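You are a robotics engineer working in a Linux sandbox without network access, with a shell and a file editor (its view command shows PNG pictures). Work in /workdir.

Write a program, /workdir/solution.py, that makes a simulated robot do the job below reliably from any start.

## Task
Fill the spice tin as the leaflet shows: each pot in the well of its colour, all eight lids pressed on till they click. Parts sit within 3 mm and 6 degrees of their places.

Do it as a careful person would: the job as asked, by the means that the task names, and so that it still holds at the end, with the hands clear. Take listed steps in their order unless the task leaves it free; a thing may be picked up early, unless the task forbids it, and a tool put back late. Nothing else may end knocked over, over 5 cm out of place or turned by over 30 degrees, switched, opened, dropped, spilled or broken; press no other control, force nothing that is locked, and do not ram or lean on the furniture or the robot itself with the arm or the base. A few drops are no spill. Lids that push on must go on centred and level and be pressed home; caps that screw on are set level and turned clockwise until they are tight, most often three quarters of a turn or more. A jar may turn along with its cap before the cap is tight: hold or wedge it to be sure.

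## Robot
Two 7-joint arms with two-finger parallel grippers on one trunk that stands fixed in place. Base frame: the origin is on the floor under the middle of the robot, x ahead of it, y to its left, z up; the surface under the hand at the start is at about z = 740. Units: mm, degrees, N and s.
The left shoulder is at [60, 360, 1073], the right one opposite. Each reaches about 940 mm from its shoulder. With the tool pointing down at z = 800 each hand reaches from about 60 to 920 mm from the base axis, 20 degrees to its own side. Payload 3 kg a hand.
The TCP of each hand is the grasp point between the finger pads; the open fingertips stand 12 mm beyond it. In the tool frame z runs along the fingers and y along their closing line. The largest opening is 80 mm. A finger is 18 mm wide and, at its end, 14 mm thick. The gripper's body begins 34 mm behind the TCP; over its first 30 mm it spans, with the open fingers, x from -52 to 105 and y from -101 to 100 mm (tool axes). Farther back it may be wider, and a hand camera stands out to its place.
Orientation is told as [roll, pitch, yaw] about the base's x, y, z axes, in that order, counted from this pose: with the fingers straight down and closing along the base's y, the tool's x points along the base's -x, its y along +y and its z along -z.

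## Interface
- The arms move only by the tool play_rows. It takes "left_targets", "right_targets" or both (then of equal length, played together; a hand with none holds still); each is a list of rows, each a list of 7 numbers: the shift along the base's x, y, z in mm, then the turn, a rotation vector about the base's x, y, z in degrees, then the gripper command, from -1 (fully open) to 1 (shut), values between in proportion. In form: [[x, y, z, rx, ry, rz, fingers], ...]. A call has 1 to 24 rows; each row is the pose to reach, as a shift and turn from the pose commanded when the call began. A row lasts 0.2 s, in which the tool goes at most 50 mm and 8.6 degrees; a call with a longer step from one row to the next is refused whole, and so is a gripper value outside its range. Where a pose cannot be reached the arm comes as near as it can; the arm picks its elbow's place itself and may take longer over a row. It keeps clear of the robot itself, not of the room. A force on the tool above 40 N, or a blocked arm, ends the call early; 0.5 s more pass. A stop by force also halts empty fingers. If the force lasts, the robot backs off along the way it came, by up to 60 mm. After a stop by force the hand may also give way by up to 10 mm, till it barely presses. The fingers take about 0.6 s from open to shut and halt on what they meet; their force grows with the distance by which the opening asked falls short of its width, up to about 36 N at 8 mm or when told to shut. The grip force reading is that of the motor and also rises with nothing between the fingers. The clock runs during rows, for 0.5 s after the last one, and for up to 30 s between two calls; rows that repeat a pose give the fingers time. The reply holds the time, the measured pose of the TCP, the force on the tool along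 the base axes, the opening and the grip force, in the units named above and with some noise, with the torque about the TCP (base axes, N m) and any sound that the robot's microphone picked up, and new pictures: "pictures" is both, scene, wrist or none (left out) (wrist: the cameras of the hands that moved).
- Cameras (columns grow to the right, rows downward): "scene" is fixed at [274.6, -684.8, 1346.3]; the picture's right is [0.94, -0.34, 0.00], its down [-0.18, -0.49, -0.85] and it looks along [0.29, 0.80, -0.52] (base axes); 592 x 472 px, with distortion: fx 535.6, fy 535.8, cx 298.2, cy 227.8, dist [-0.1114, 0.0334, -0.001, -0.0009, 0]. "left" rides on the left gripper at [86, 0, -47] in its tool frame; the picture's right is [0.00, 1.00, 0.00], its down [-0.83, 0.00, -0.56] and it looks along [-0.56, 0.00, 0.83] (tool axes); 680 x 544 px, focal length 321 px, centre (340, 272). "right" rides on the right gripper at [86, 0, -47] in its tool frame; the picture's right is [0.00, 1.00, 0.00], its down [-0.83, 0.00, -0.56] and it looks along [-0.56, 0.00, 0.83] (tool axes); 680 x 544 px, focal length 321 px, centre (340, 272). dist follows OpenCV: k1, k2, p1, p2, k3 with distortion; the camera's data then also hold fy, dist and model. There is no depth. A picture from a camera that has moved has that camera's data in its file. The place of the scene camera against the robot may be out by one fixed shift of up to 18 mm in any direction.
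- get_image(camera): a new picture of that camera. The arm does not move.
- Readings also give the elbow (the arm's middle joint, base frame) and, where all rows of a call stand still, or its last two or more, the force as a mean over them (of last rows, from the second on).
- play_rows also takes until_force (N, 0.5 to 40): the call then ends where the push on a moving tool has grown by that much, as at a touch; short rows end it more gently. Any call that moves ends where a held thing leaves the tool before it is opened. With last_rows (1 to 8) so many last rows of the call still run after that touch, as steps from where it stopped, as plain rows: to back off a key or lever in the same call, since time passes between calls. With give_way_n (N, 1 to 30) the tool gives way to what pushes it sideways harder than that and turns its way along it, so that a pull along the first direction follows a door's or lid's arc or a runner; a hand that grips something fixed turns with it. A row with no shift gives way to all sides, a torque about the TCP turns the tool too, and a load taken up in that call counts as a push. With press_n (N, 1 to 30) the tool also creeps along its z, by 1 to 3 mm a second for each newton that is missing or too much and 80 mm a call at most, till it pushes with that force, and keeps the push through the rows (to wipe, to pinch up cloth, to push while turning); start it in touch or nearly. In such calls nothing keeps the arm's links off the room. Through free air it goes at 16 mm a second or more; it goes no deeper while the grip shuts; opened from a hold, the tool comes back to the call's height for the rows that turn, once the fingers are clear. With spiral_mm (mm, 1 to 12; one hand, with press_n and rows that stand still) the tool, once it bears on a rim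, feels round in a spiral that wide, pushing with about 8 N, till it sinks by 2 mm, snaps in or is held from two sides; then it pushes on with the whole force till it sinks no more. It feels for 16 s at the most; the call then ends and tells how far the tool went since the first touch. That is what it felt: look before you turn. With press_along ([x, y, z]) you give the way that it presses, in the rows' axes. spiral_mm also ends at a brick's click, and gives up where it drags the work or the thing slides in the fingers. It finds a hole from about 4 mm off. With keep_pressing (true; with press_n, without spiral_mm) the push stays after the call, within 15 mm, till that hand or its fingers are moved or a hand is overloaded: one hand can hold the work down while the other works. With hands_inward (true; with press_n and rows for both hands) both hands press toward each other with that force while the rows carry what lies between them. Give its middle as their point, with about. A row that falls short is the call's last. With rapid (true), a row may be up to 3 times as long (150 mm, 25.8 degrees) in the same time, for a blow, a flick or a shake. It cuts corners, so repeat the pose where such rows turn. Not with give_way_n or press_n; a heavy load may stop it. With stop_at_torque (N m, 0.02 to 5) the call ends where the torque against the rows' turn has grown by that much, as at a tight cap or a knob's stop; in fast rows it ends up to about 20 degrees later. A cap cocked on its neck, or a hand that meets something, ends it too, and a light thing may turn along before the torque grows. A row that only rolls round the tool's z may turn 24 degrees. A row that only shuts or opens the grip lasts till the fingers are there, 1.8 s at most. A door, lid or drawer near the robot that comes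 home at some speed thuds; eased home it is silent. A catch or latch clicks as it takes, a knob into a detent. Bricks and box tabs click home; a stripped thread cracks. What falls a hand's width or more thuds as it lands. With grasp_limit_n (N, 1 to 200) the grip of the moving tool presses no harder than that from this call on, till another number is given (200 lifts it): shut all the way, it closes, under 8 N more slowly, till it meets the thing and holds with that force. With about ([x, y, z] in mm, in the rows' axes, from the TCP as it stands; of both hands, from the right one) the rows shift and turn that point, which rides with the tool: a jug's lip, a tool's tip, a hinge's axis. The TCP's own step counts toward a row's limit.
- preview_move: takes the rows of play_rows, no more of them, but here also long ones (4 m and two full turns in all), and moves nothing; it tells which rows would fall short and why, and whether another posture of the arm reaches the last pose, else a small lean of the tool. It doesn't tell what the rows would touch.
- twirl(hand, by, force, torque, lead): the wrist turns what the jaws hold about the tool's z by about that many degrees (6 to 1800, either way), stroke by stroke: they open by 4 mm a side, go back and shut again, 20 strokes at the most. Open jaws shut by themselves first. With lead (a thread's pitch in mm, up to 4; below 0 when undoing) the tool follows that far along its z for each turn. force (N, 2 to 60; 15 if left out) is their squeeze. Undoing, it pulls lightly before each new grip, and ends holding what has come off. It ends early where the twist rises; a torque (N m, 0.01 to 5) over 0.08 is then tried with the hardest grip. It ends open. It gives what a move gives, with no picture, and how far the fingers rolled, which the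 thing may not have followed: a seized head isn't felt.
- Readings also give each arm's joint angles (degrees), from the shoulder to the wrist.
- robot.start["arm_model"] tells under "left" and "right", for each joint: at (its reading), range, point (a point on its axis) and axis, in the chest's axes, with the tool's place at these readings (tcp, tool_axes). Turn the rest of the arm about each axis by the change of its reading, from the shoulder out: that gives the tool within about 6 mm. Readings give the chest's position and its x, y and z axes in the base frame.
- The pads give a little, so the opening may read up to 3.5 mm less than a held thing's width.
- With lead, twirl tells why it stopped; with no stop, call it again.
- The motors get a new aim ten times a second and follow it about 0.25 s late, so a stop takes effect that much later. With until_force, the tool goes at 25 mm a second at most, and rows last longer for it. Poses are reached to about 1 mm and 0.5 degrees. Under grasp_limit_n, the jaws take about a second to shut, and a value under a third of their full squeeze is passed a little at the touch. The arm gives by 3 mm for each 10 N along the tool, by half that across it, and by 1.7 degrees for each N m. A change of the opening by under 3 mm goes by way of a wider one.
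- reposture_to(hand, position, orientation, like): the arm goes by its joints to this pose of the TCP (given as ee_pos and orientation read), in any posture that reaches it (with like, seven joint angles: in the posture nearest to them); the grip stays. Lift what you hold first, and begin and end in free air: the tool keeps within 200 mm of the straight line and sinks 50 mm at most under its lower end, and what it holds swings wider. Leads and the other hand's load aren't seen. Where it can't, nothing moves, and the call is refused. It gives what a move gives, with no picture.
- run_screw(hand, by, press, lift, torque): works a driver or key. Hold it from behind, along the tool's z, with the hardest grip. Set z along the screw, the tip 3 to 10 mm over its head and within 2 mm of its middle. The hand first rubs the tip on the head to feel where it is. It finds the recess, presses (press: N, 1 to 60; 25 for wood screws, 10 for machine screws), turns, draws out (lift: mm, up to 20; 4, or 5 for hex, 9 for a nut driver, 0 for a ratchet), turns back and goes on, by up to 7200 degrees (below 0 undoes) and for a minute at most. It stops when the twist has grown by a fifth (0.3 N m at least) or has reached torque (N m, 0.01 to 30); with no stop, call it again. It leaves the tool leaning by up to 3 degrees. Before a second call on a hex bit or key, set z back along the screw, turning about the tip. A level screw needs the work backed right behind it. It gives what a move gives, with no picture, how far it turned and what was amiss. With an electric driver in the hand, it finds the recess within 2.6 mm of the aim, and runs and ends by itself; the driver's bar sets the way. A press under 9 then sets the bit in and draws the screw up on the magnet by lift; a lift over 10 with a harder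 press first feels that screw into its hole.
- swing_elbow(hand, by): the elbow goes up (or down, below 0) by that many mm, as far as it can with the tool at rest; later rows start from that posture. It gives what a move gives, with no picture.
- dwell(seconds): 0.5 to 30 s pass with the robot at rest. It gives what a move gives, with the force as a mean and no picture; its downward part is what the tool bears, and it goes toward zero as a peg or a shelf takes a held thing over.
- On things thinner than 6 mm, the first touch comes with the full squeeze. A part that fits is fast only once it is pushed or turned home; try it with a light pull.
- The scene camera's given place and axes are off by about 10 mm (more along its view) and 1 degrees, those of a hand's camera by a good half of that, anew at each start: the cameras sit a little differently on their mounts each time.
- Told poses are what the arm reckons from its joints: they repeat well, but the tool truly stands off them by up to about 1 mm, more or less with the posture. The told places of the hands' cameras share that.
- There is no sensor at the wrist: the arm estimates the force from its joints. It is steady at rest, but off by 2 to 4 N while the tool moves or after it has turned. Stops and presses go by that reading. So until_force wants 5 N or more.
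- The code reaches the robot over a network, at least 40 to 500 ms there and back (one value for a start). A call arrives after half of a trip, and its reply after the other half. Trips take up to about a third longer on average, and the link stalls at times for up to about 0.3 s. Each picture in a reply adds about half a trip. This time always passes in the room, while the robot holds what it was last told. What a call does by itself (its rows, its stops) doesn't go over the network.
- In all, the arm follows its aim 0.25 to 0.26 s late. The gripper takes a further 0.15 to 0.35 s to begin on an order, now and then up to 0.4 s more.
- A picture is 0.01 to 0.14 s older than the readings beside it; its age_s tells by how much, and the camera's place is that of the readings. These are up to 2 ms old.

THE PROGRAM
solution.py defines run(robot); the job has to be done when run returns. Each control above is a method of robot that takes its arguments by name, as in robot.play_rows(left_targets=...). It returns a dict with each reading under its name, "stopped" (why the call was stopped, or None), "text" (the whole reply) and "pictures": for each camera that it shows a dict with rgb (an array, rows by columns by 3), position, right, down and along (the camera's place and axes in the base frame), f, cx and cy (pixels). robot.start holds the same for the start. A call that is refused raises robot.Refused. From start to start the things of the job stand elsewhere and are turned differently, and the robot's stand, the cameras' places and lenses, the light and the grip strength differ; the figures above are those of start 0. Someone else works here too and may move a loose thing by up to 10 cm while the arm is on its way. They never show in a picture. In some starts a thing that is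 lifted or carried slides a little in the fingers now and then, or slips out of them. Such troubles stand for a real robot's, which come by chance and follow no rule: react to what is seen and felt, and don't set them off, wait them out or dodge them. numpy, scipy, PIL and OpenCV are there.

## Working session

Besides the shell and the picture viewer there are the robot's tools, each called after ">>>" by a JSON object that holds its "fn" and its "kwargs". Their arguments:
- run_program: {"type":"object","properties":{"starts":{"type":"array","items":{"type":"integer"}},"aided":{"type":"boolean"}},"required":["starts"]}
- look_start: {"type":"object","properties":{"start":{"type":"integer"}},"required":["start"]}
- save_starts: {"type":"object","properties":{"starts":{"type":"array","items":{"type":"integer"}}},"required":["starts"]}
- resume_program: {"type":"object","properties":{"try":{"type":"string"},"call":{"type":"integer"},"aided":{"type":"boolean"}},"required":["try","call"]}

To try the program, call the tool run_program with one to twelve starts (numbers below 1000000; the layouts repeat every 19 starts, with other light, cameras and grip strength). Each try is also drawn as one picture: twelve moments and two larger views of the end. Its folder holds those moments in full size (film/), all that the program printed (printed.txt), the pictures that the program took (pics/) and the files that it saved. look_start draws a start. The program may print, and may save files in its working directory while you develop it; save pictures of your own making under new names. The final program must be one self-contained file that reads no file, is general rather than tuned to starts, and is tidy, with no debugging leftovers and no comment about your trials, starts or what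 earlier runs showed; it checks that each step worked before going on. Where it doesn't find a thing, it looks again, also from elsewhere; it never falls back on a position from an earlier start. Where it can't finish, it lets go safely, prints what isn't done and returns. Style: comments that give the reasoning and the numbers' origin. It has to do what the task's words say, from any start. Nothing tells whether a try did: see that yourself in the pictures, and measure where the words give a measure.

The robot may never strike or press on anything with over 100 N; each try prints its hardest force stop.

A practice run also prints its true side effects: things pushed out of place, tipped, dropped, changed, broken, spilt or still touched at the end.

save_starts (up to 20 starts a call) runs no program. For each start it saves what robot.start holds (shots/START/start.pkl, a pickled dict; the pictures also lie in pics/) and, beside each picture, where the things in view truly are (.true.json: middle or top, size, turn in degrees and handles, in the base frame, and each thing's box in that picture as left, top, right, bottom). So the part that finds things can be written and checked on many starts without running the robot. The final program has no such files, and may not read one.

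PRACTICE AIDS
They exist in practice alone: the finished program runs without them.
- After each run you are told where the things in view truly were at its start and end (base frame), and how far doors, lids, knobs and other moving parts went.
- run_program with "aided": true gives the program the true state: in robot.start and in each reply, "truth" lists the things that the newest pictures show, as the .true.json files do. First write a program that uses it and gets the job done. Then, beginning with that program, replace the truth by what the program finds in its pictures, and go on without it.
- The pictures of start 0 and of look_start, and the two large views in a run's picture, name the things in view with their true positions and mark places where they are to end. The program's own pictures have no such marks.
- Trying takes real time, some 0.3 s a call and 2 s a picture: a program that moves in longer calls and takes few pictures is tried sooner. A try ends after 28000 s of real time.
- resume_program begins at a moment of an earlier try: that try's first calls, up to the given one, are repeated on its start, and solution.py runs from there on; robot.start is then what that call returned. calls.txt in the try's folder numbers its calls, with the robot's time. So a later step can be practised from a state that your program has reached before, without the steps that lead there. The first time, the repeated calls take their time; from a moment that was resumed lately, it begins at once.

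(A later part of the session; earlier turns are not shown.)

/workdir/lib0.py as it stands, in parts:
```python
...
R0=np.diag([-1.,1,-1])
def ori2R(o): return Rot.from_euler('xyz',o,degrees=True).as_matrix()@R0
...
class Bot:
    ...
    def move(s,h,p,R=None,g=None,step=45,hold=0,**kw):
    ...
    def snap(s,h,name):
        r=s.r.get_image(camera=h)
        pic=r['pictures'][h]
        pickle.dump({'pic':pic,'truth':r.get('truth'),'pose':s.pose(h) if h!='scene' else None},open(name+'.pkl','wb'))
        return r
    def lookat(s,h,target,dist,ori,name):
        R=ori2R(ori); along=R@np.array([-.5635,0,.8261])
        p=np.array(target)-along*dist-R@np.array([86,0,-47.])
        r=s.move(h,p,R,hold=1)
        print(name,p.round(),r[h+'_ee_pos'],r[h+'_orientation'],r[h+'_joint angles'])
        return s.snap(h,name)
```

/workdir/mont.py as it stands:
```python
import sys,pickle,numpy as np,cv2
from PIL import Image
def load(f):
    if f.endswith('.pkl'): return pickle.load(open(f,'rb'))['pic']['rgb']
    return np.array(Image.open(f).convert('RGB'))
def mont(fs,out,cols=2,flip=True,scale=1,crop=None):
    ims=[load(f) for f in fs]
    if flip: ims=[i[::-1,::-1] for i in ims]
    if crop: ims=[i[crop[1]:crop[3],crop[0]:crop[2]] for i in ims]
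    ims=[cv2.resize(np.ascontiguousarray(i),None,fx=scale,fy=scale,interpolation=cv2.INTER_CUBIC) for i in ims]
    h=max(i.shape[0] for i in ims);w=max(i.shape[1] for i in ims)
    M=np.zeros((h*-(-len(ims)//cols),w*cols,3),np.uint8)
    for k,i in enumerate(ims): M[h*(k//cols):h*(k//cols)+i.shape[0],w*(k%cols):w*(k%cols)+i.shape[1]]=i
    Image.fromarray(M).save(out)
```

View /tmp/a.png

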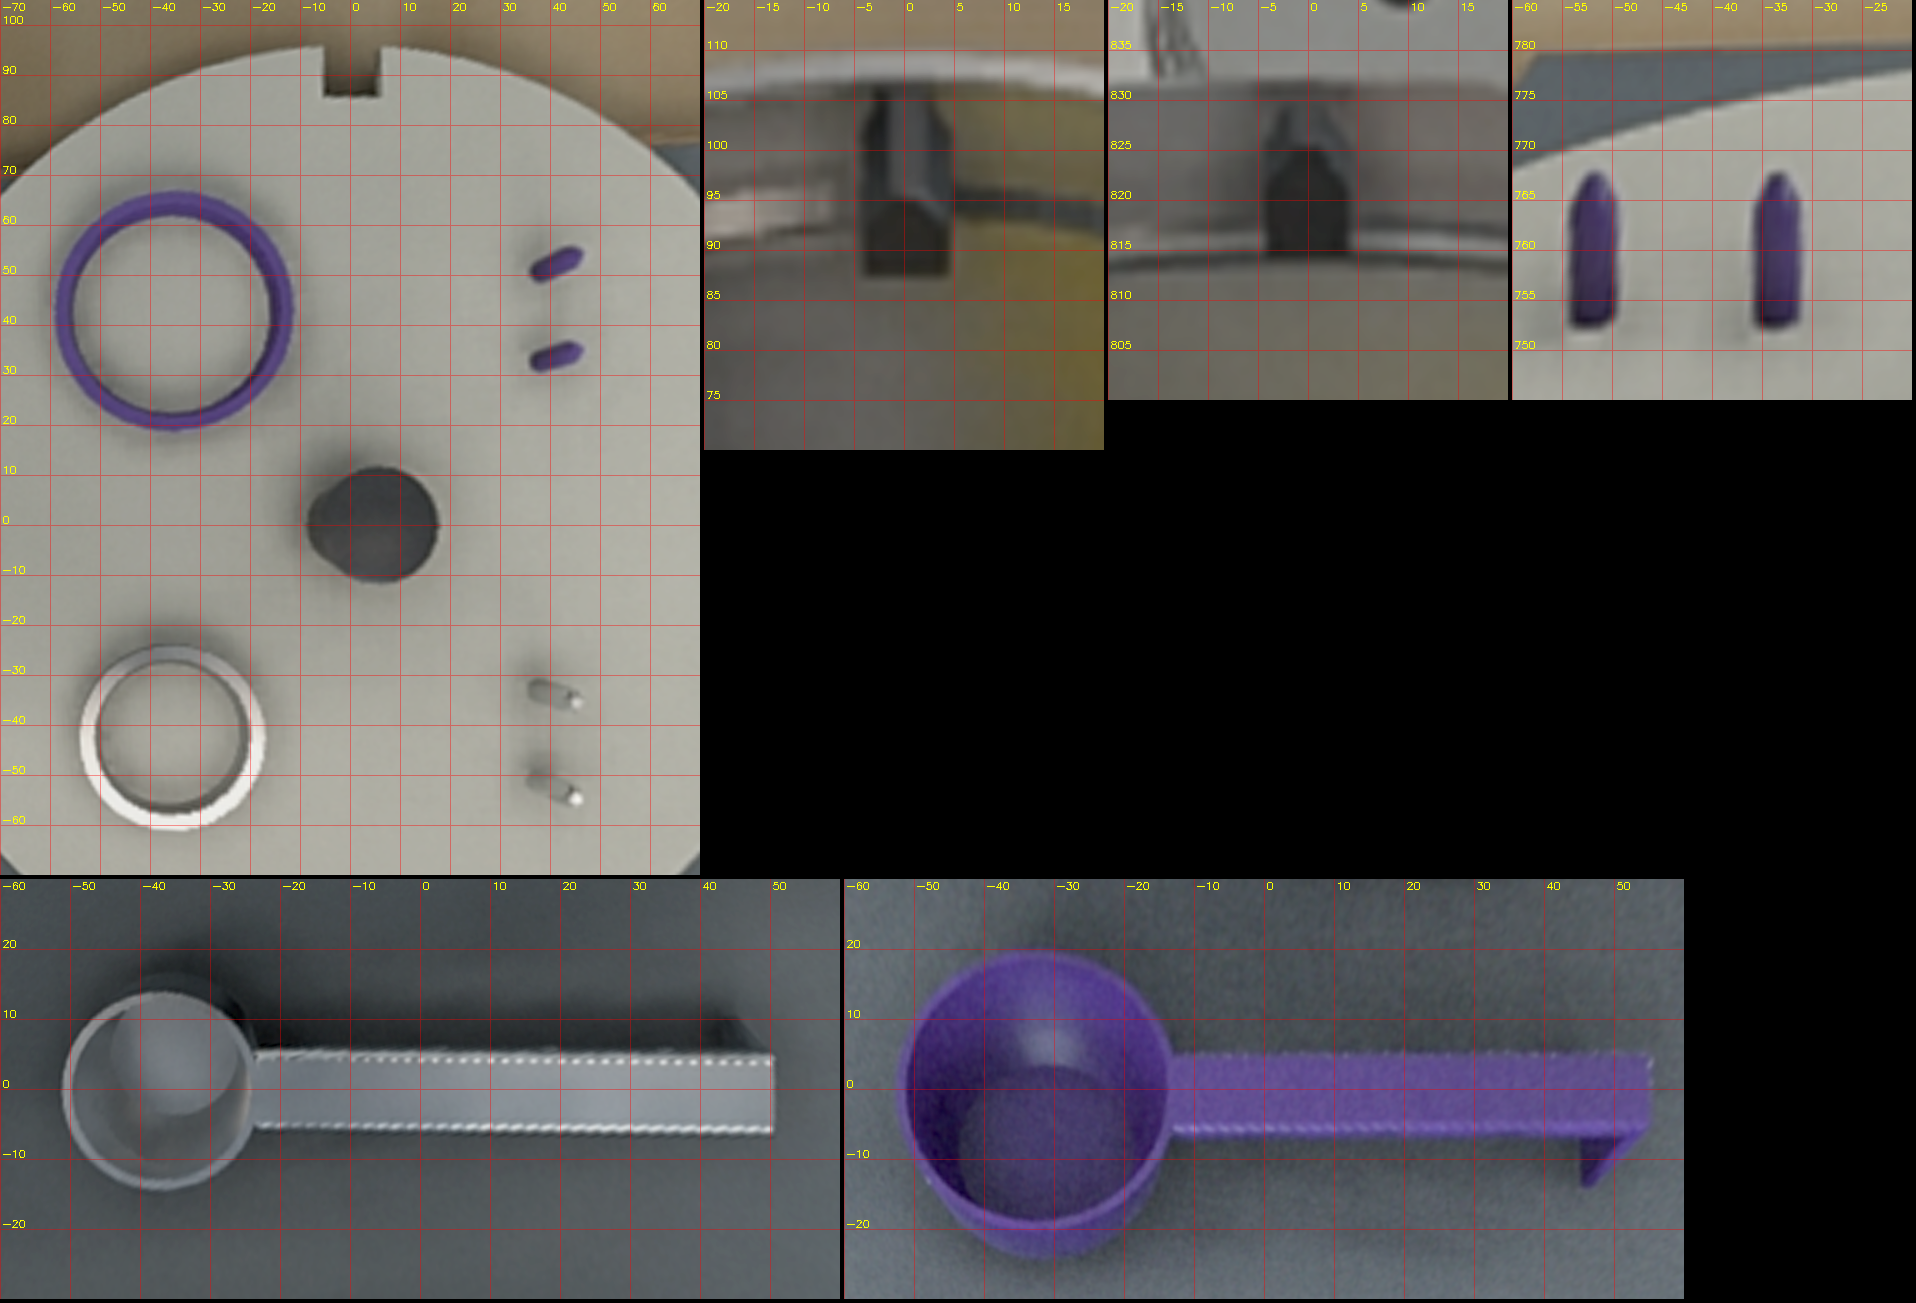

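View /tmp/b.png

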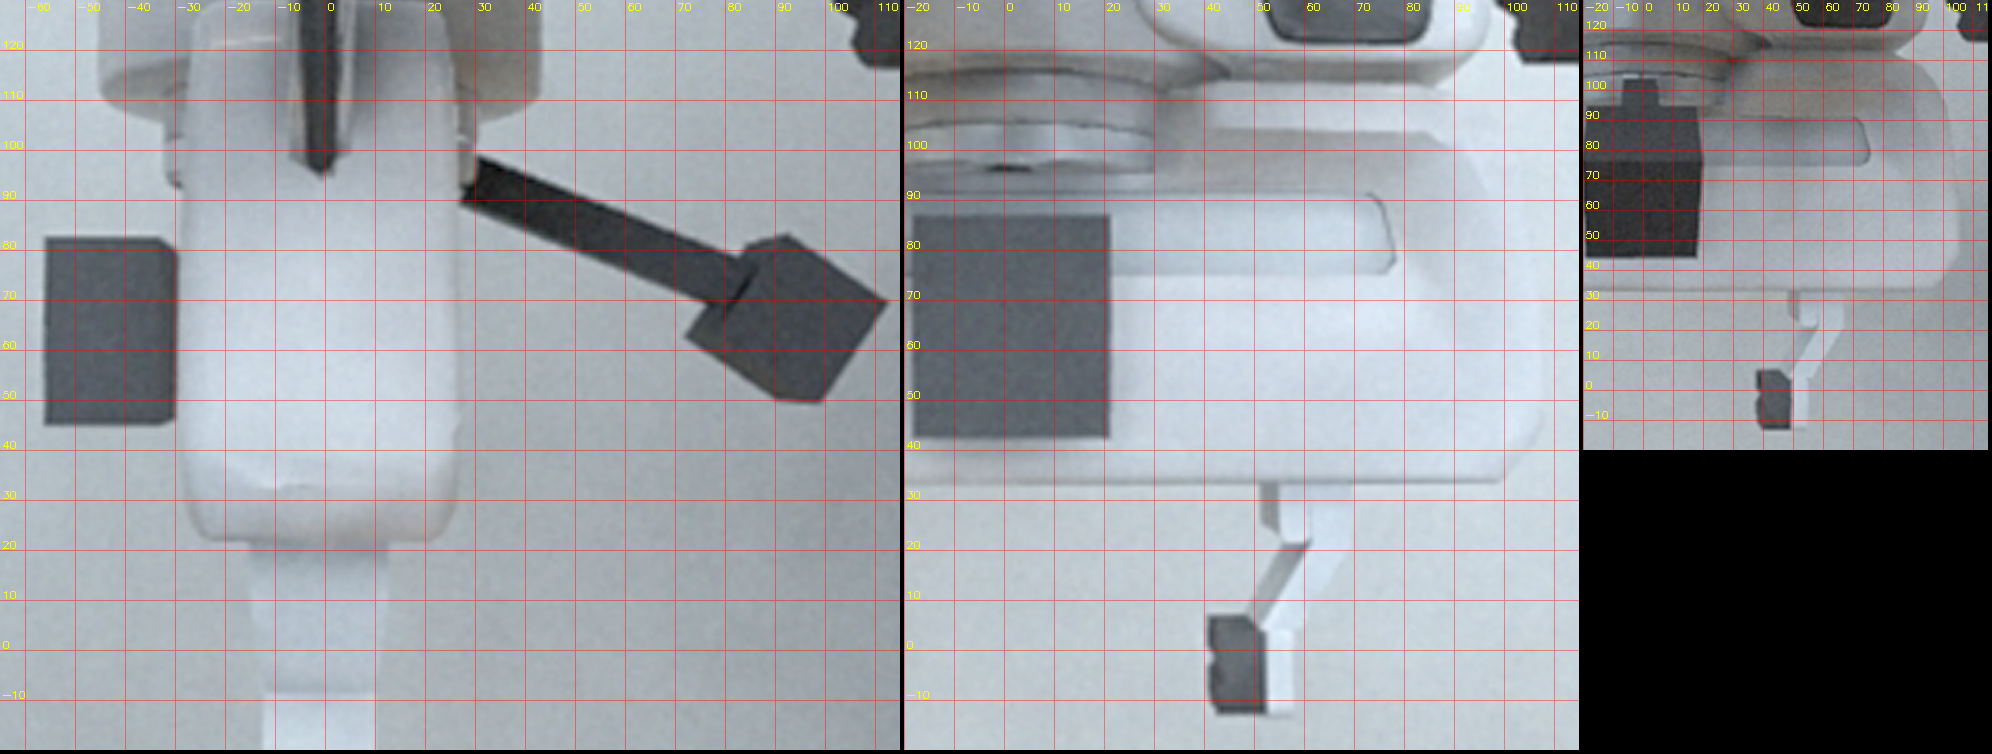

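```bash
cd /workdir; cat >> lib0.py <<'E'
    def rep(s,h,tag=''):
        r=s.last
        extra=[l for l in r['text'].split('\n') if not l.startswith(('left_','right_','chest','time_s','left joints','right joints'))]
        print(tag,r['time_s'],r[h+'_ee_pos'],r[h+'_orientation'],'F',r[h+'_force'],'gap',r[h+'_finger_gap'],r[h+'_grasp_force'],r['stopped'],extra)
    def rows(s,h,rows,**kw):
        r=s.r.play_rows(**{h+'_targets':[list(x)+[0,0,0,s.g[h]] for x in rows]},**kw); s.last={**s.last,**r}; return r
    def grip(s,h,w,**kw):
        s.g[h]=1-w/40; return s.rows(h,[[0,0,0]]*2,**kw)
    def fine(s,h,p,R=None):
        s.move(h,p,R,hold=1); return s.move(h,p,R,hold=1)
    def true(s,name,cam='scene'):
        r=s.r.get_image(camera=cam)
        T=[(t['centre'],t['yaw'],t['tilt']) for t in r['truth'] if name in t['name']]; print('   TRUE',name,T); return T
E
cp lib0.py solution.py; cat >> solution.py <<'E'
def run(robot):
    b=Bot(robot);h='left'
    b.move('right',[400,-350,1050])
    b.move(h,[539.5,651,830],R0,g=1-70/40);b.rep(h,'arr')
    for i in range(2): b.rows(h,[[0,0,0]]*2);b.rep(h,'hold')
    for i in range(2): b.move(h,[539.5,651,830],R0);b.rep(h,'corr')
    b.snap(h,'pre')
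    b.move(h,[539.5,651,781],R0,step=15,hold=1);b.rep(h,'down')
    b.snap(h,'at')
    b.grip(h,0);b.rep(h,'grip')
    b.move(h,[539.5,651,885],R0,step=25);b.rep(h,'up')
    b.snap(h,'held');b.true('salt',h)
    b.fine(h,[685.5,180.2,885],R0);b.rep(h,'over')
    b.snap(h,'over')
    b.fine(h,[685.5,180.2,812],R0);b.rep(h,'hover')
    b.snap(h,'hover');b.true('salt',h)
    b.move(h,[685.5,180.2,790],R0,step=2,until_force=6);b.rep(h,'set')
    b.true('salt',h)
    b.grip(h,54);b.rep(h,'open')
    b.move(h,[685.5,180.2,880],R0);b.true('salt',h)
    b.move(h,[424.3,582.2,880],R0,g=1-40/40)
    b.fine(h,[424.3,582.2,800],R0);b.snap(h,'lidpre')
    b.move(h,[424.3,582.2,761.5],R0,step=10,hold=1);b.rep(h,'down')
    b.grip(h,0);b.rep(h,'grip')
    b.move(h,[424.3,582.2,870],R0,step=25);b.rep(h,'up');b.snap(h,'lidheld');b.true('pot lid',h)
    b.move(h,[450,200,1080],R0)
    b.lookat('right',[450,200,1060],215,[0,-50,90],'lidside0')
    b.move(h,[450,170,1080],ori2R([-60,0,0]),hold=1);b.snap('right','lidside1')
    b.move(h,[450,200,1080],R0)
    b.move('right',[400,-350,1050],R0)
    b.fine(h,[685.5,180.2,870],R0);b.rep(h,'over')
    b.fine(h,[685.5,180.2,822],R0);b.rep(h,'hover')
    b.snap(h,'lidhover');b.true('pot lid',h)
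    for i in range(14):
        b.rows(h,[[0,0,-1.5]]*3);b.rep(h,'press')
    b.snap(h,'lidon');b.true('pot lid',h)
    b.grip(h,30);b.rep(h,'open')
    b.move(h,[685.5,180.2,880],R0);b.true('pot lid',h);b.snap(h,'after')
E
```

```text
(no output)
```

>>> {"fn": "run_program", "kwargs": {"starts": [14], "aided": true}}

```text
start 14: the program ran to its end; ended at 79 s after 67 calls; force stops 0; side effects: none; picture: runs/004_start14/film.png
truly, at the start (base frame, mm): round spice tin middle [685.0, 180.0, 790.0], turned -90.0 degrees; salt pot middle [539.0, 651.0, 759.0], turned 38.0 degrees; chilli pot middle [537.0, 32.0, 771.0], turned -149.0 degrees; turmeric pot middle [438.0, 493.0, 759.0], turned -137.0 degrees; mustard pot middle [612.0, 331.0, 771.0], turned -71.0 degrees; curry leaf pot middle [544.0, -295.0, 759.0], turned 25.0 degrees; dal pot middle [426.0, 378.0, 759.0], turned -96.0 degrees; cumin pot middle [422.0, 111.0, 759.0], turned -3.0 degrees; small steel measure middle [741.0, 352.0, 757.0], turned -3.0 degrees; purple measure middle [694.0, 31.0, 759.0], turned 14.0 degrees; notched inner plate middle [714.0, 533.0, 762.0], turned -3.0 degrees; pot lid middle [424.0, 582.0, 752.0], turned -45.0 degrees; pot lid middle [459.0, 268.0, 758.0], turned -72.0 degrees; pot lid middle [508.0, 151.0, 764.0], turned 114.0 degrees; pot lid middle [505.0, 359.0, 764.0], turned -41.0 degrees; pot lid middle [419.0, 15.0, 752.0], turned -70.0 degrees
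truly, at the end (base frame, mm): round spice tin middle [685.0, 180.0, 790.0], turned -90.0 degrees; salt pot middle [686.0, 180.0, 775.0], turned 42.0 degrees; chilli pot middle [537.0, 32.0, 771.0], turned -149.0 degrees; turmeric pot middle [438.0, 493.0, 759.0], turned -137.0 degrees; mustard pot middle [612.0, 331.0, 771.0], turned -71.0 degrees; curry leaf pot middle [544.0, -295.0, 759.0], turned 25.0 degrees; dal pot middle [426.0, 378.0, 759.0], turned -96.0 degrees; cumin pot middle [422.0, 111.0, 759.0], turned -3.0 degrees; small steel measure middle [741.0, 352.0, 757.0], turned -3.0 degrees; purple measure middle [694.0, 31.0, 759.0], turned 14.0 degrees; notched inner plate middle [714.0, 533.0, 762.0], turned -3.0 degrees; pot lid middle [686.0, 180.0, 800.0], turned -46.0 degrees; pot lid middle [459.0, 268.0, 758.0], turned -72.0 degrees; pot lid middle [508.0, 151.0, 764.0], turned 114.0 degrees; pot lid middle [505.0, 359.0, 764.0], turned -41.0 degrees; pot lid middle [419.0, 15.0, 752.0], turned -70.0 degrees
2, 1.0, -2.2] gap 15.7 23.3 None []
   TRUE pot lid [([424.0, 582.0, 860.0], -45.0, 1), ([459.0, 268.0, 758.0], -72.0, 14), ([508.0, 151.0, 764.0], 114.0, 0), ([505.0, 359.0, 764.0], -41.0, 0), ([419.0, 15.0, 752.0], -70.0, 0)]
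lidside0 [ 450.   77. 1117.] [449.4, 76.6, 1116.7] [-0.2, -49.7, 90.1] [114.3, -18.9, -66.3, 132.3, 43.0, 24.6, -81.5]
over 55.7 [685.8, 180.1, 870.2] [-0.1, 0.2, 0.2] F [1.1, 0.6, -1.4] gap 15.7 22.8 None []
hover 58.0 [686.0, 179.7, 821.3] [-0.1, 0.2, -0.3] F [1.8, 0.2, -1.4] gap 15.7 23.0 None []
   TRUE pot lid [([686.0, 180.0, 812.0], -46.0, 1), ([459.0, 268.0, 758.0], -72.0, 14), ([508.0, 151.0, 764.0], 114.0, 0), ([505.0, 359.0, 764.0], -41.0, 0), ([419.0, 15.0, 752.0], -70.0, 0)]
press 59.5 [685.8, 179.6, 820.4] [-0.1, 0.2, -0.3] F [1.0, -0.6, -0.5] gap 15.7 22.9 None []
press 60.7 [685.8, 179.7, 818.3] [-0.1, 0.2, -0.3] F [0.9, -0.4, -1.0] gap 15.7 23.2 None []
press 62.0 [685.7, 179.6, 817.1] [-0.1, 0.2, -0.3] F [1.2, 0.6, -0.7] gap 15.7 23.1 None []
press 63.2 [686.0, 179.8, 815.8] [-0.1, 0.2, -0.3] F [1.9, 1.0, -0.8] gap 15.7 23.3 None []
press 64.4 [685.8, 179.7, 814.3] [-0.1, 0.2, -0.3] F [1.7, 1.2, -0.4] gap 15.7 22.5 None []
press 65.6 [685.9, 179.8, 813.2] [-0.1, 0.3, -0.3] F [1.1, 0.5, -0.4] gap 15.7 22.5 None []
press 66.8 [685.7, 179.7, 811.6] [-0.1, 0.2, -0.3] F [1.8, 0.3, -0.9] gap 15.7 22.2 None []
press 68.0 [686.1, 179.5, 810.2] [-0.1, 0.2, -0.3] F [1.8, 1.0, 1.0] gap 15.7 22.7 None []
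press 69.3 [686.0, 179.8, 809.5] [-0.2, 0.2, -0.3] F [0.9, 1.1, 3.5] gap 15.7 23.3 None ['heard: snap']
press 70.5 [686.2, 179.8, 809.4] [-0.2, 0.1, -0.3] F [0.0, 1.4, 6.6] gap 15.7 23.1 None []
press 71.7 [686.3, 179.8, 809.4] [-0.2, 0.1, -0.3] F [-1.3, 1.9, 8.6] gap 15.7 22.7 None []
press 72.9 [686.4, 179.8, 809.4] [-0.2, 0.1, -0.3] F [-2.4, 2.1, 10.5] gap 15.7 22.9 None []
press 74.2 [686.4, 179.4, 809.2] [-0.2, 0.1, -0.3] F [-3.9, 3.6, 14.4] gap 15.7 23.0 None []
press 75.4 [686.4, 179.5, 809.1] [-0.3, -0.1, -0.3] F [-3.7, 2.1, 15.7] gap 15.7 22.9 None []
   TRUE pot lid [([686.0, 180.0, 800.0], -46.0, 0), ([459.0, 268.0, 758.0], -72.0, 14), ([508.0, 151.0, 764.0], 114.0, 0), ([505.0, 359.0, 764.0], -41.0, 0), ([419.0, 15.0, 752.0], -70.0, 0)]
open 78.0 [686.3, 179.7, 809.3] [-0.2, -0.1, -0.3] F [1.6, 0.8, -1.0] gap 29.7 0.1 None []
   TRUE pot lid [([686.0, 180.0, 800.0], -46.0, 0), ([459.0, 268.0, 758.0], -72.0, 14), ([508.0, 151.0, 764.0], 114.0, 0), ([505.0, 359.0, 764.0], -41.0, 0), ([419.0, 15.0, 752.0], -70.0, 0)]
```

```bash
cd /workdir; head -22 runs/004_start14/printed.txt | cut -c1-250; python3 -c "
from mont import *
d='runs/004_start14/'
mont([d+f'{k}.pkl' for k in ('pre','at','over','hover','lidpre','lidheld','lidhover','after','lidside1')],'/tmp/b.png',3,scale=1)
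"
```

```text
arr 5.2 [539.6, 651.6, 831.1] [-0.1, 0.1, -0.1] F [-0.1, 0.1, -0.7] gap 69.9 0.0 None []
hold 6.2 [539.7, 651.3, 830.0] [0.0, 0.0, 0.0] F [0.1, -0.2, -1.2] gap 69.9 0.0 None []
hold 7.2 [539.7, 651.3, 830.0] [0.0, 0.0, 0.0] F [0.5, 0.0, -1.3] gap 69.9 0.1 None []
corr 8.0 [539.0, 650.5, 830.1] [0.0, 0.0, 0.0] F [0.4, 0.3, -0.7] gap 69.9 0.0 None []
corr 8.8 [539.6, 651.4, 830.1] [0.0, 0.0, 0.0] F [0.2, 0.6, -1.5] gap 69.9 0.1 None []
down 10.6 [539.5, 650.8, 781.4] [0.0, 0.0, 0.0] F [0.5, -0.8, -0.4] gap 69.9 0.0 None []
grip 12.9 [539.4, 650.8, 781.4] [0.0, 0.0, 0.0] F [-0.1, -1.2, -1.2] gap 48.6 22.9 None []
up 14.5 [539.5, 651.2, 885.1] [0.0, 0.0, 0.0] F [0.3, 1.1, -1.5] gap 48.6 22.3 None []
   TRUE salt [([539.0, 651.0, 862.0], 38.0, 0)]
over 18.9 [685.7, 180.9, 884.8] [0.0, 0.0, 0.0] F [0.7, -1.2, -1.7] gap 48.6 22.5 None []
hover 21.3 [686.2, 179.9, 812.2] [0.0, 0.0, 0.0] F [-0.9, -1.1, -0.7] gap 48.6 23.1 None []
   TRUE salt [([686.0, 180.0, 789.0], 42.0, 0)]
stopped stopped in row 10 (left hand): the force on the tool changed by as much as was asked; the commanded pose now lies on the row's line, as far along as the tool got
set 24.2 [685.4, 180.0, 797.7] [0.0, 0.0, 0.0] F [1.2, 0.4, 0.3] gap 48.6 22.4 stopped in row 10 (left hand): the force on the tool changed by as much as was asked; the commanded pose now lies on the row's line, as far along as the tool got ["stopped
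   TRUE salt [([685.0, 180.0, 775.0], 42.0, 0)]
open 25.8 [685.4, 180.0, 797.6] [0.0, 0.0, 0.0] F [1.5, 0.4, 0.0] gap 54.5 0.1 None []
   TRUE salt [([685.0, 180.0, 775.0], 42.0, 0)]
down 33.8 [424.1, 582.6, 761.4] [0.0, 0.0, 0.0] F [1.2, 1.0, -0.8] gap 40.5 0.0 None []
grip 35.2 [424.2, 582.6, 761.6] [0.0, 0.0, 0.0] F [0.7, -0.1, 0.3] gap 15.7 22.8 None []
up 36.8 [423.9, 581.8, 869.5] [0.0, 0.0, 0.0] F [1.2, 1.0, -2.2] gap 15.7 23.3 None []
   TRUE pot lid [([424.0, 582.0, 860.0], -45.0, 1), ([459.0, 268.0, 758.0], -72.0, 14), ([508.0, 151.0, 764.0], 114.0, 0), ([505.0, 359.0, 764.0], -41.0, 0), ([419.0, 15.0, 752.0], -70.0, 0)]
lidside0 [ 450.   77. 1117.] [449.4, 76.6, 1116.7] [-0.2, -49.7, 90.1] [114.3, -18.9, -66.3, 132.3, 43.0, 24.6, -81.5]
```

View /tmp/b.png

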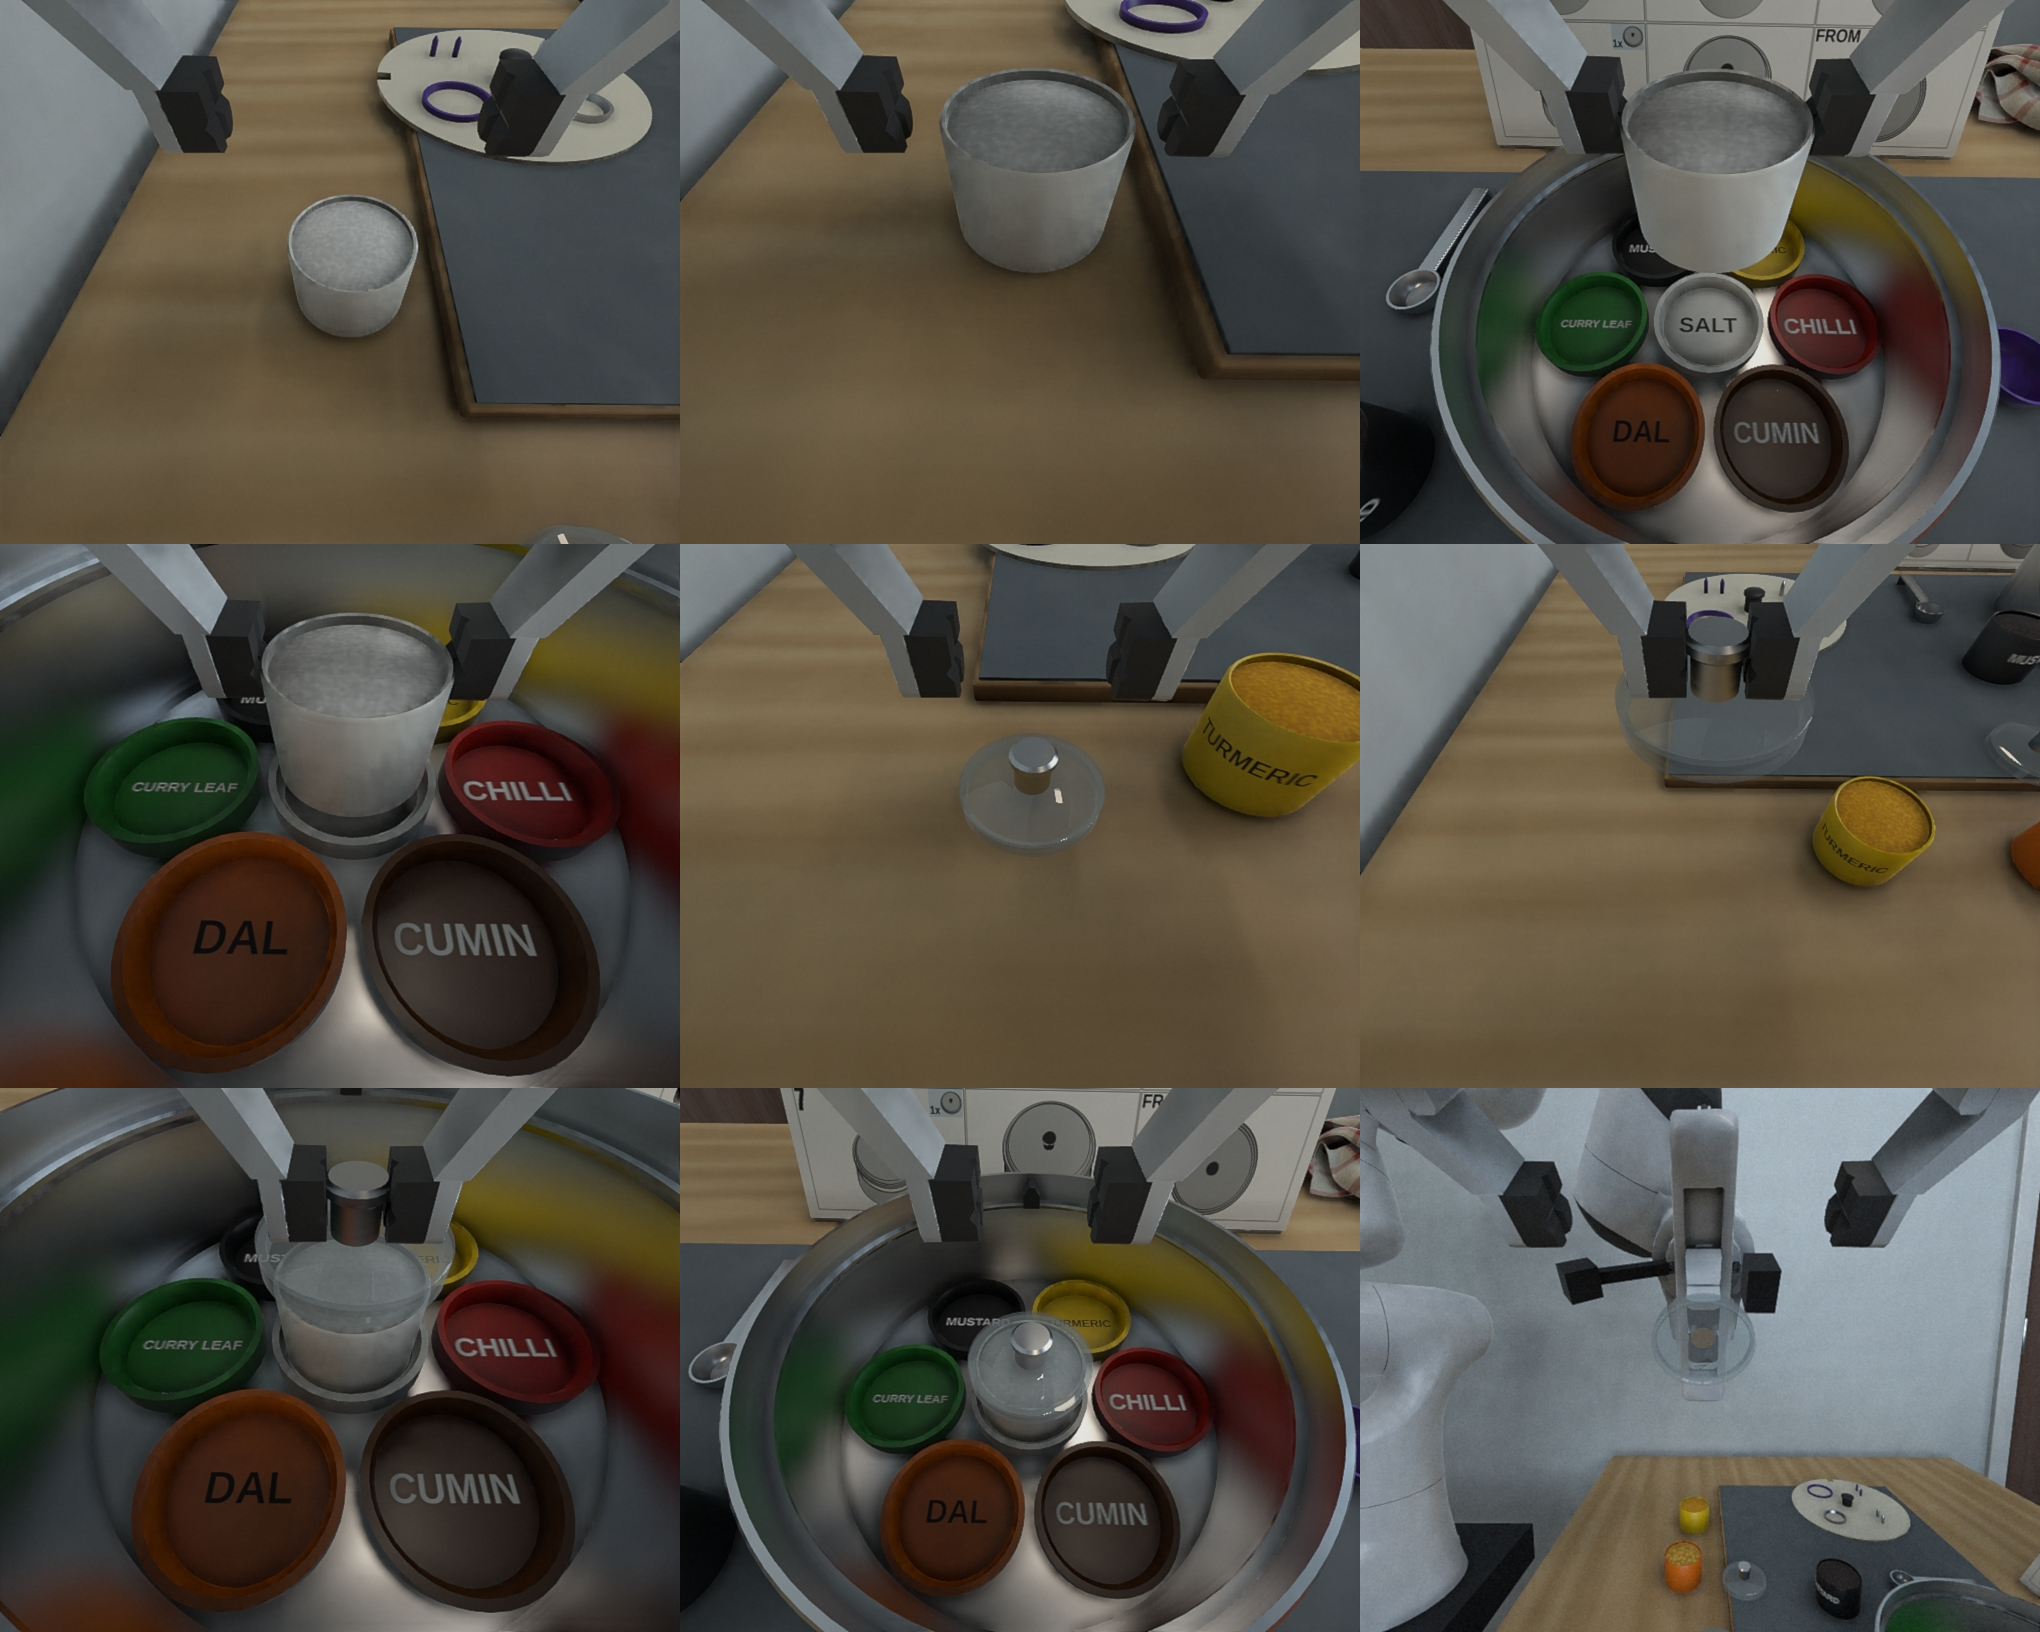

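```bash
cd /workdir; cat >> lib0.py <<'E'
def RY(yaw,lean=0): return Rot.from_euler('z',yaw,degrees=True).as_matrix()@Rot.from_euler('y',-lean,degrees=True).as_matrix()@R0
E
sed -i "s/r\['stopped'\],extra)/[e[:70] for e in extra])/" lib0.py
cp lib0.py solution.py; cat >> solution.py <<'E'
def run(robot):
    b=Bot(robot);h='left'
    c=np.array([685.5,180.2]);W=lambda a:c+64*np.array([np.cos(np.radians(a)),np.sin(np.radians(a))])
    b.move('right',[400,-350,1050])
    def pot(name,p,z,w,yaw,lean=0,up=3,off=(0,0),gx=0):
        R=RY(yaw,lean);dx=RY(yaw)[:2,0]*gx;p=np.array(p)+dx;w=w+dx
        b.move(h,[*p,890],R,g=1-66/40);b.fine(h,[*p,z+60],R)
        b.move(h,[*p,z+38+up],R,step=10,hold=1)
        b.grip(h,0);b.rep(h,name+' grip')
        b.move(h,[*p,890],R,step=25);b.true(name,h)
        b.move(h,[*w,890],R);b.fine(h,[*(w+off),812+up],R);b.rep(h,'hover');b.true(name,h)
        b.move(h,[*(w+off),788+up],R,step=2,until_force=8);b.rep(h,'set');b.true(name,h)
        b.grip(h,53);b.rep(h,'open')
        b.move(h,[*w,890],R);b.true(' pot',h)
    pot('salt',[539.5,651],740,c,0,off=(2,0))
    pot('must',[612.3,331.2],752,W(30),30,15,up=8)
    pot('turm',[438.6,493.3],740,W(-30),-30,0,gx=-3)
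    pot('dal',[426.3,378.2],740,W(150),-30,0,off=(0,1.5))
    pot('cumin',[422.3,111.2],740,W(90),-90,0)
    def lid(p,z,w,yaw,lean=0,off=(0,0),dz=0):
        R=RY(yaw,lean)
        b.move(h,[*p,870],R,g=1-36/40);b.fine(h,[*p,z+45],R)
        b.move(h,[*p,z+21.5+dz],R,step=10,hold=1)
        b.grip(h,0);b.rep(h,'lid grip')
        b.move(h,[*p,870],R,step=25)
        b.move(h,[*w,870],R);b.fine(h,[*(w+off),822+dz],R);b.rep(h,'hover');b.true('pot lid',h)
        b.move(h,[*(w+off),800+dz],R,step=1.5,until_force=14);b.rep(h,'set');b.true('pot lid',h)
        b.grip(h,30);b.rep(h,'open')
        b.move(h,[*w,870],R);b.true('pot lid',h)
    lid([424.3,582.2],740,c,0,off=(1.5,0))
    lid([505.3,359.2],752,W(30),30,15,dz=2)
    lid([508.3,151.2],752,W(-30),0,off=(0,3))
    lid([419.3,15.2],740,W(150),0,off=(3,0))
    lid([456.5,268.2],746,W(90),0,dz=2)
    # plate
    R=RY(45);p=[714.7,533.2]
    b.move(h,[*p,870],R,g=1-44/40);b.fine(h,[*p,800],R);b.move(h,[*p,769.5],R,step=10,hold=1)
    b.grip(h,0);b.rep(h,'plate grip');b.move(h,[*p,870],R,step=20);b.true('plate',h);b.snap(h,'plateheld')
    R=RY(-42);b.move(h,[*c,870],R);b.fine(h,[*c,852],R);b.rep(h,'hover');b.true('plate',h);b.snap(h,'platehover')
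    b.move(h,[*c,826],R,step=1.5,until_force=8);b.rep(h,'set');b.true('plate',h)
    b.grip(h,40);b.move(h,[*c,920],R);b.true('plate',h);b.snap(h,'platein')
    # purple with a turned grip
    a=np.radians(14);p=np.array([694.5,31.2])+16*np.array([np.cos(a),np.sin(a)]);R=RY(14-60)
    R=RY(14+55)
    b.move(h,[*p,920],R,g=1-56/40);b.fine(h,[*p,850],R);b.move(h,[*p,768],R,step=4,until_force=8);b.rep(h,'purple down');b.snap(h,'purpledown')
    b.grip(h,0);b.rep(h,'grip');b.true('purple',h);b.snap(h,'purplegrip')
    b.move(h,[*p,870],R,step=20);b.true('purple',h);b.true('tin',h)
E
```

```text
(no output)
```

>>> {"fn": "run_program", "kwargs": {"starts": [14], "aided": true}}

```text
start 14: the program ran to its end; ended at 237 s after 186 calls; force stops 1, the hardest at 47 N; side effects: none; picture: runs/005_start14/film.png
truly, at the start (base frame, mm): round spice tin middle [685.0, 180.0, 790.0], turned -90.0 degrees; salt pot middle [539.0, 651.0, 759.0], turned 38.0 degrees; chilli pot middle [537.0, 32.0, 771.0], turned -149.0 degrees; turmeric pot middle [438.0, 493.0, 759.0], turned -137.0 degrees; mustard pot middle [612.0, 331.0, 771.0], turned -71.0 degrees; curry leaf pot middle [544.0, -295.0, 759.0], turned 25.0 degrees; dal pot middle [426.0, 378.0, 759.0], turned -96.0 degrees; cumin pot middle [422.0, 111.0, 759.0], turned -3.0 degrees; small steel measure middle [741.0, 352.0, 757.0], turned -3.0 degrees; purple measure middle [694.0, 31.0, 759.0], turned 14.0 degrees; notched inner plate middle [714.0, 533.0, 762.0], turned -3.0 degrees; pot lid middle [424.0, 582.0, 752.0], turned -45.0 degrees; pot lid middle [459.0, 268.0, 758.0], turned -72.0 degrees; pot lid middle [508.0, 151.0, 764.0], turned 114.0 degrees; pot lid middle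 [505.0, 359.0, 764.0], turned -41.0 degrees; pot lid middle [419.0, 15.0, 752.0], turned -70.0 degrees
truly, at the end (base frame, mm): round spice tin middle [737.0, 167.0, 790.0], turned -96.0 degrees; salt pot middle [737.0, 167.0, 775.0], turned 35.0 degrees; chilli pot middle [537.0, 32.0, 771.0], turned -149.0 degrees; turmeric pot middle [788.0, 129.0, 775.0], turned -144.0 degrees; mustard pot middle [796.0, 193.0, 775.0], turned -75.0 degrees; curry leaf pot middle [544.0, -295.0, 759.0], turned 25.0 degrees; purple measure middle [694.0, 31.0, 759.0], turned 14.0 degrees; notched inner plate middle [687.0, 182.0, 838.0], turned -90.0 degrees; pot lid middle [436.0, 220.0, 752.0], turned -68.0 degrees; pot lid middle [783.0, 131.0, 803.0], turned 106.0 degrees; pot lid middle [550.0, -78.0, 764.0], turned -34.0 degrees; pot lid middle [427.0, -232.0, 752.0], turned -30.0 degrees; big round lid middle [709.0, -187.0, 775.0], turned 89.0 degrees; grey parts board middle [655.0, 180.0, 746.0], turned -90.0 degrees; spice tin leaflet middle [962.0, 162.0, 873.0], turned -92.0 degrees; checked cloth middle [949.0, -199.0, 756.0], its own corners [[983.0, -164.0, 740.0], [925.0, -100.0, 743.0], [892.0, -269.0, 747.0], [1047.0, -283.0, 741.0]], 29% lying open
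.0, 800.0], -52.0, 0), ([436.0, 220.0, 752.0], -68.0, 0), ([783.0, 131.0, 803.0], 106.0, 9), ([795.0, 193.0, 800.0], -49.0, 0), ([685.0, 205.0, 800.0], -80.0, 0)]
stopped stopped in row 6 (left hand): the force on the tool changed by as much as was asked; the commanded pose now lies on the row's line, as far along as the tool got
set 199.2 [688.1, 245.0, 840.4] [-0.2, 0.0, 0.2] F [1.3, 0.6, 0.8] gap 0.0 0.0 ['stops so far: 1, the hardest at 47 N', 'stopped in row 6 (left hand): the force on the tool changed by as much']
   TRUE pot lid [([737.0, 167.0, 800.0], -52.0, 0), ([436.0, 220.0, 752.0], -68.0, 0), ([783.0, 131.0, 803.0], 106.0, 9), ([796.0, 193.0, 800.0], -49.0, 0), ([685.0, 205.0, 800.0], -80.0, 0)]
open 201.0 [686.6, 244.6, 840.3] [-0.2, 0.0, 0.2] F [-0.3, 1.0, 1.8] gap 30.0 0.1 ['stops so far: 1, the hardest at 47 N']
   TRUE pot lid [([737.0, 167.0, 800.0], -52.0, 0), ([436.0, 220.0, 752.0], -68.0, 0), ([783.0, 131.0, 803.0], 106.0, 9), ([795.0, 193.0, 800.0], -49.0, 0), ([685.0, 205.0, 800.0], -80.0, 0)]
plate grip 209.5 [715.9, 532.8, 771.2] [0.1, -0.3, 45.1] F [2.9, 1.6, 2.7] gap 20.8 23.0 ['stops so far: 1, the hardest at 47 N']
   TRUE plate [([712.0, 534.0, 859.0], -3.0, 0)]
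hover 216.3 [685.4, 180.5, 851.8] [-0.2, 0.0, -42.0] F [-0.9, 0.8, 0.8] gap 20.8 23.2 ['stops so far: 1, the hardest at 47 N']
   TRUE plate [([685.0, 181.0, 843.0], -90.0, 0)]
stopped stopped in row 8 (left hand): the force on the tool changed by as much as was asked; the commanded pose now lies on the row's line, as far along as the tool got
set 218.8 [686.2, 180.1, 847.2] [-0.1, 0.0, -42.0] F [0.6, 0.5, 0.7] gap 20.8 23.2 ['stops so far: 1, the hardest at 47 N', 'stopped in row 8 (left hand): the force on the tool changed by as much']
   TRUE plate [([686.0, 181.0, 839.0], -90.0, 0)]
   TRUE plate [([687.0, 182.0, 838.0], -90.0, 0)]
stopped stopped in row 20 (left hand): the force on the tool changed by as much as was asked; the commanded pose now lies on the row's line, as far along as the tool got
purple down 232.9 [710.5, 34.4, 783.0] [-0.2, -0.2, 69.2] F [-1.7, -0.7, 1.3] gap 55.9 0.1 ['stops so far: 1, the hardest at 47 N', 'stopped in row 20 (left hand): the force on the tool changed by as muc']
grip 234.9 [710.2, 34.3, 783.2] [0.0, 0.2, 69.2] F [-0.2, 0.6, 3.1] gap 0.0 17.6 ['stops so far: 1, the hardest at 47 N']
   TRUE purple [([694.0, 31.0, 759.0], 14.0, 0)]
   TRUE purple [([694.0, 31.0, 759.0], 14.0, 0)]
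   TRUE tin [([737.0, 167.0, 790.0], -96.0, 0)]
```

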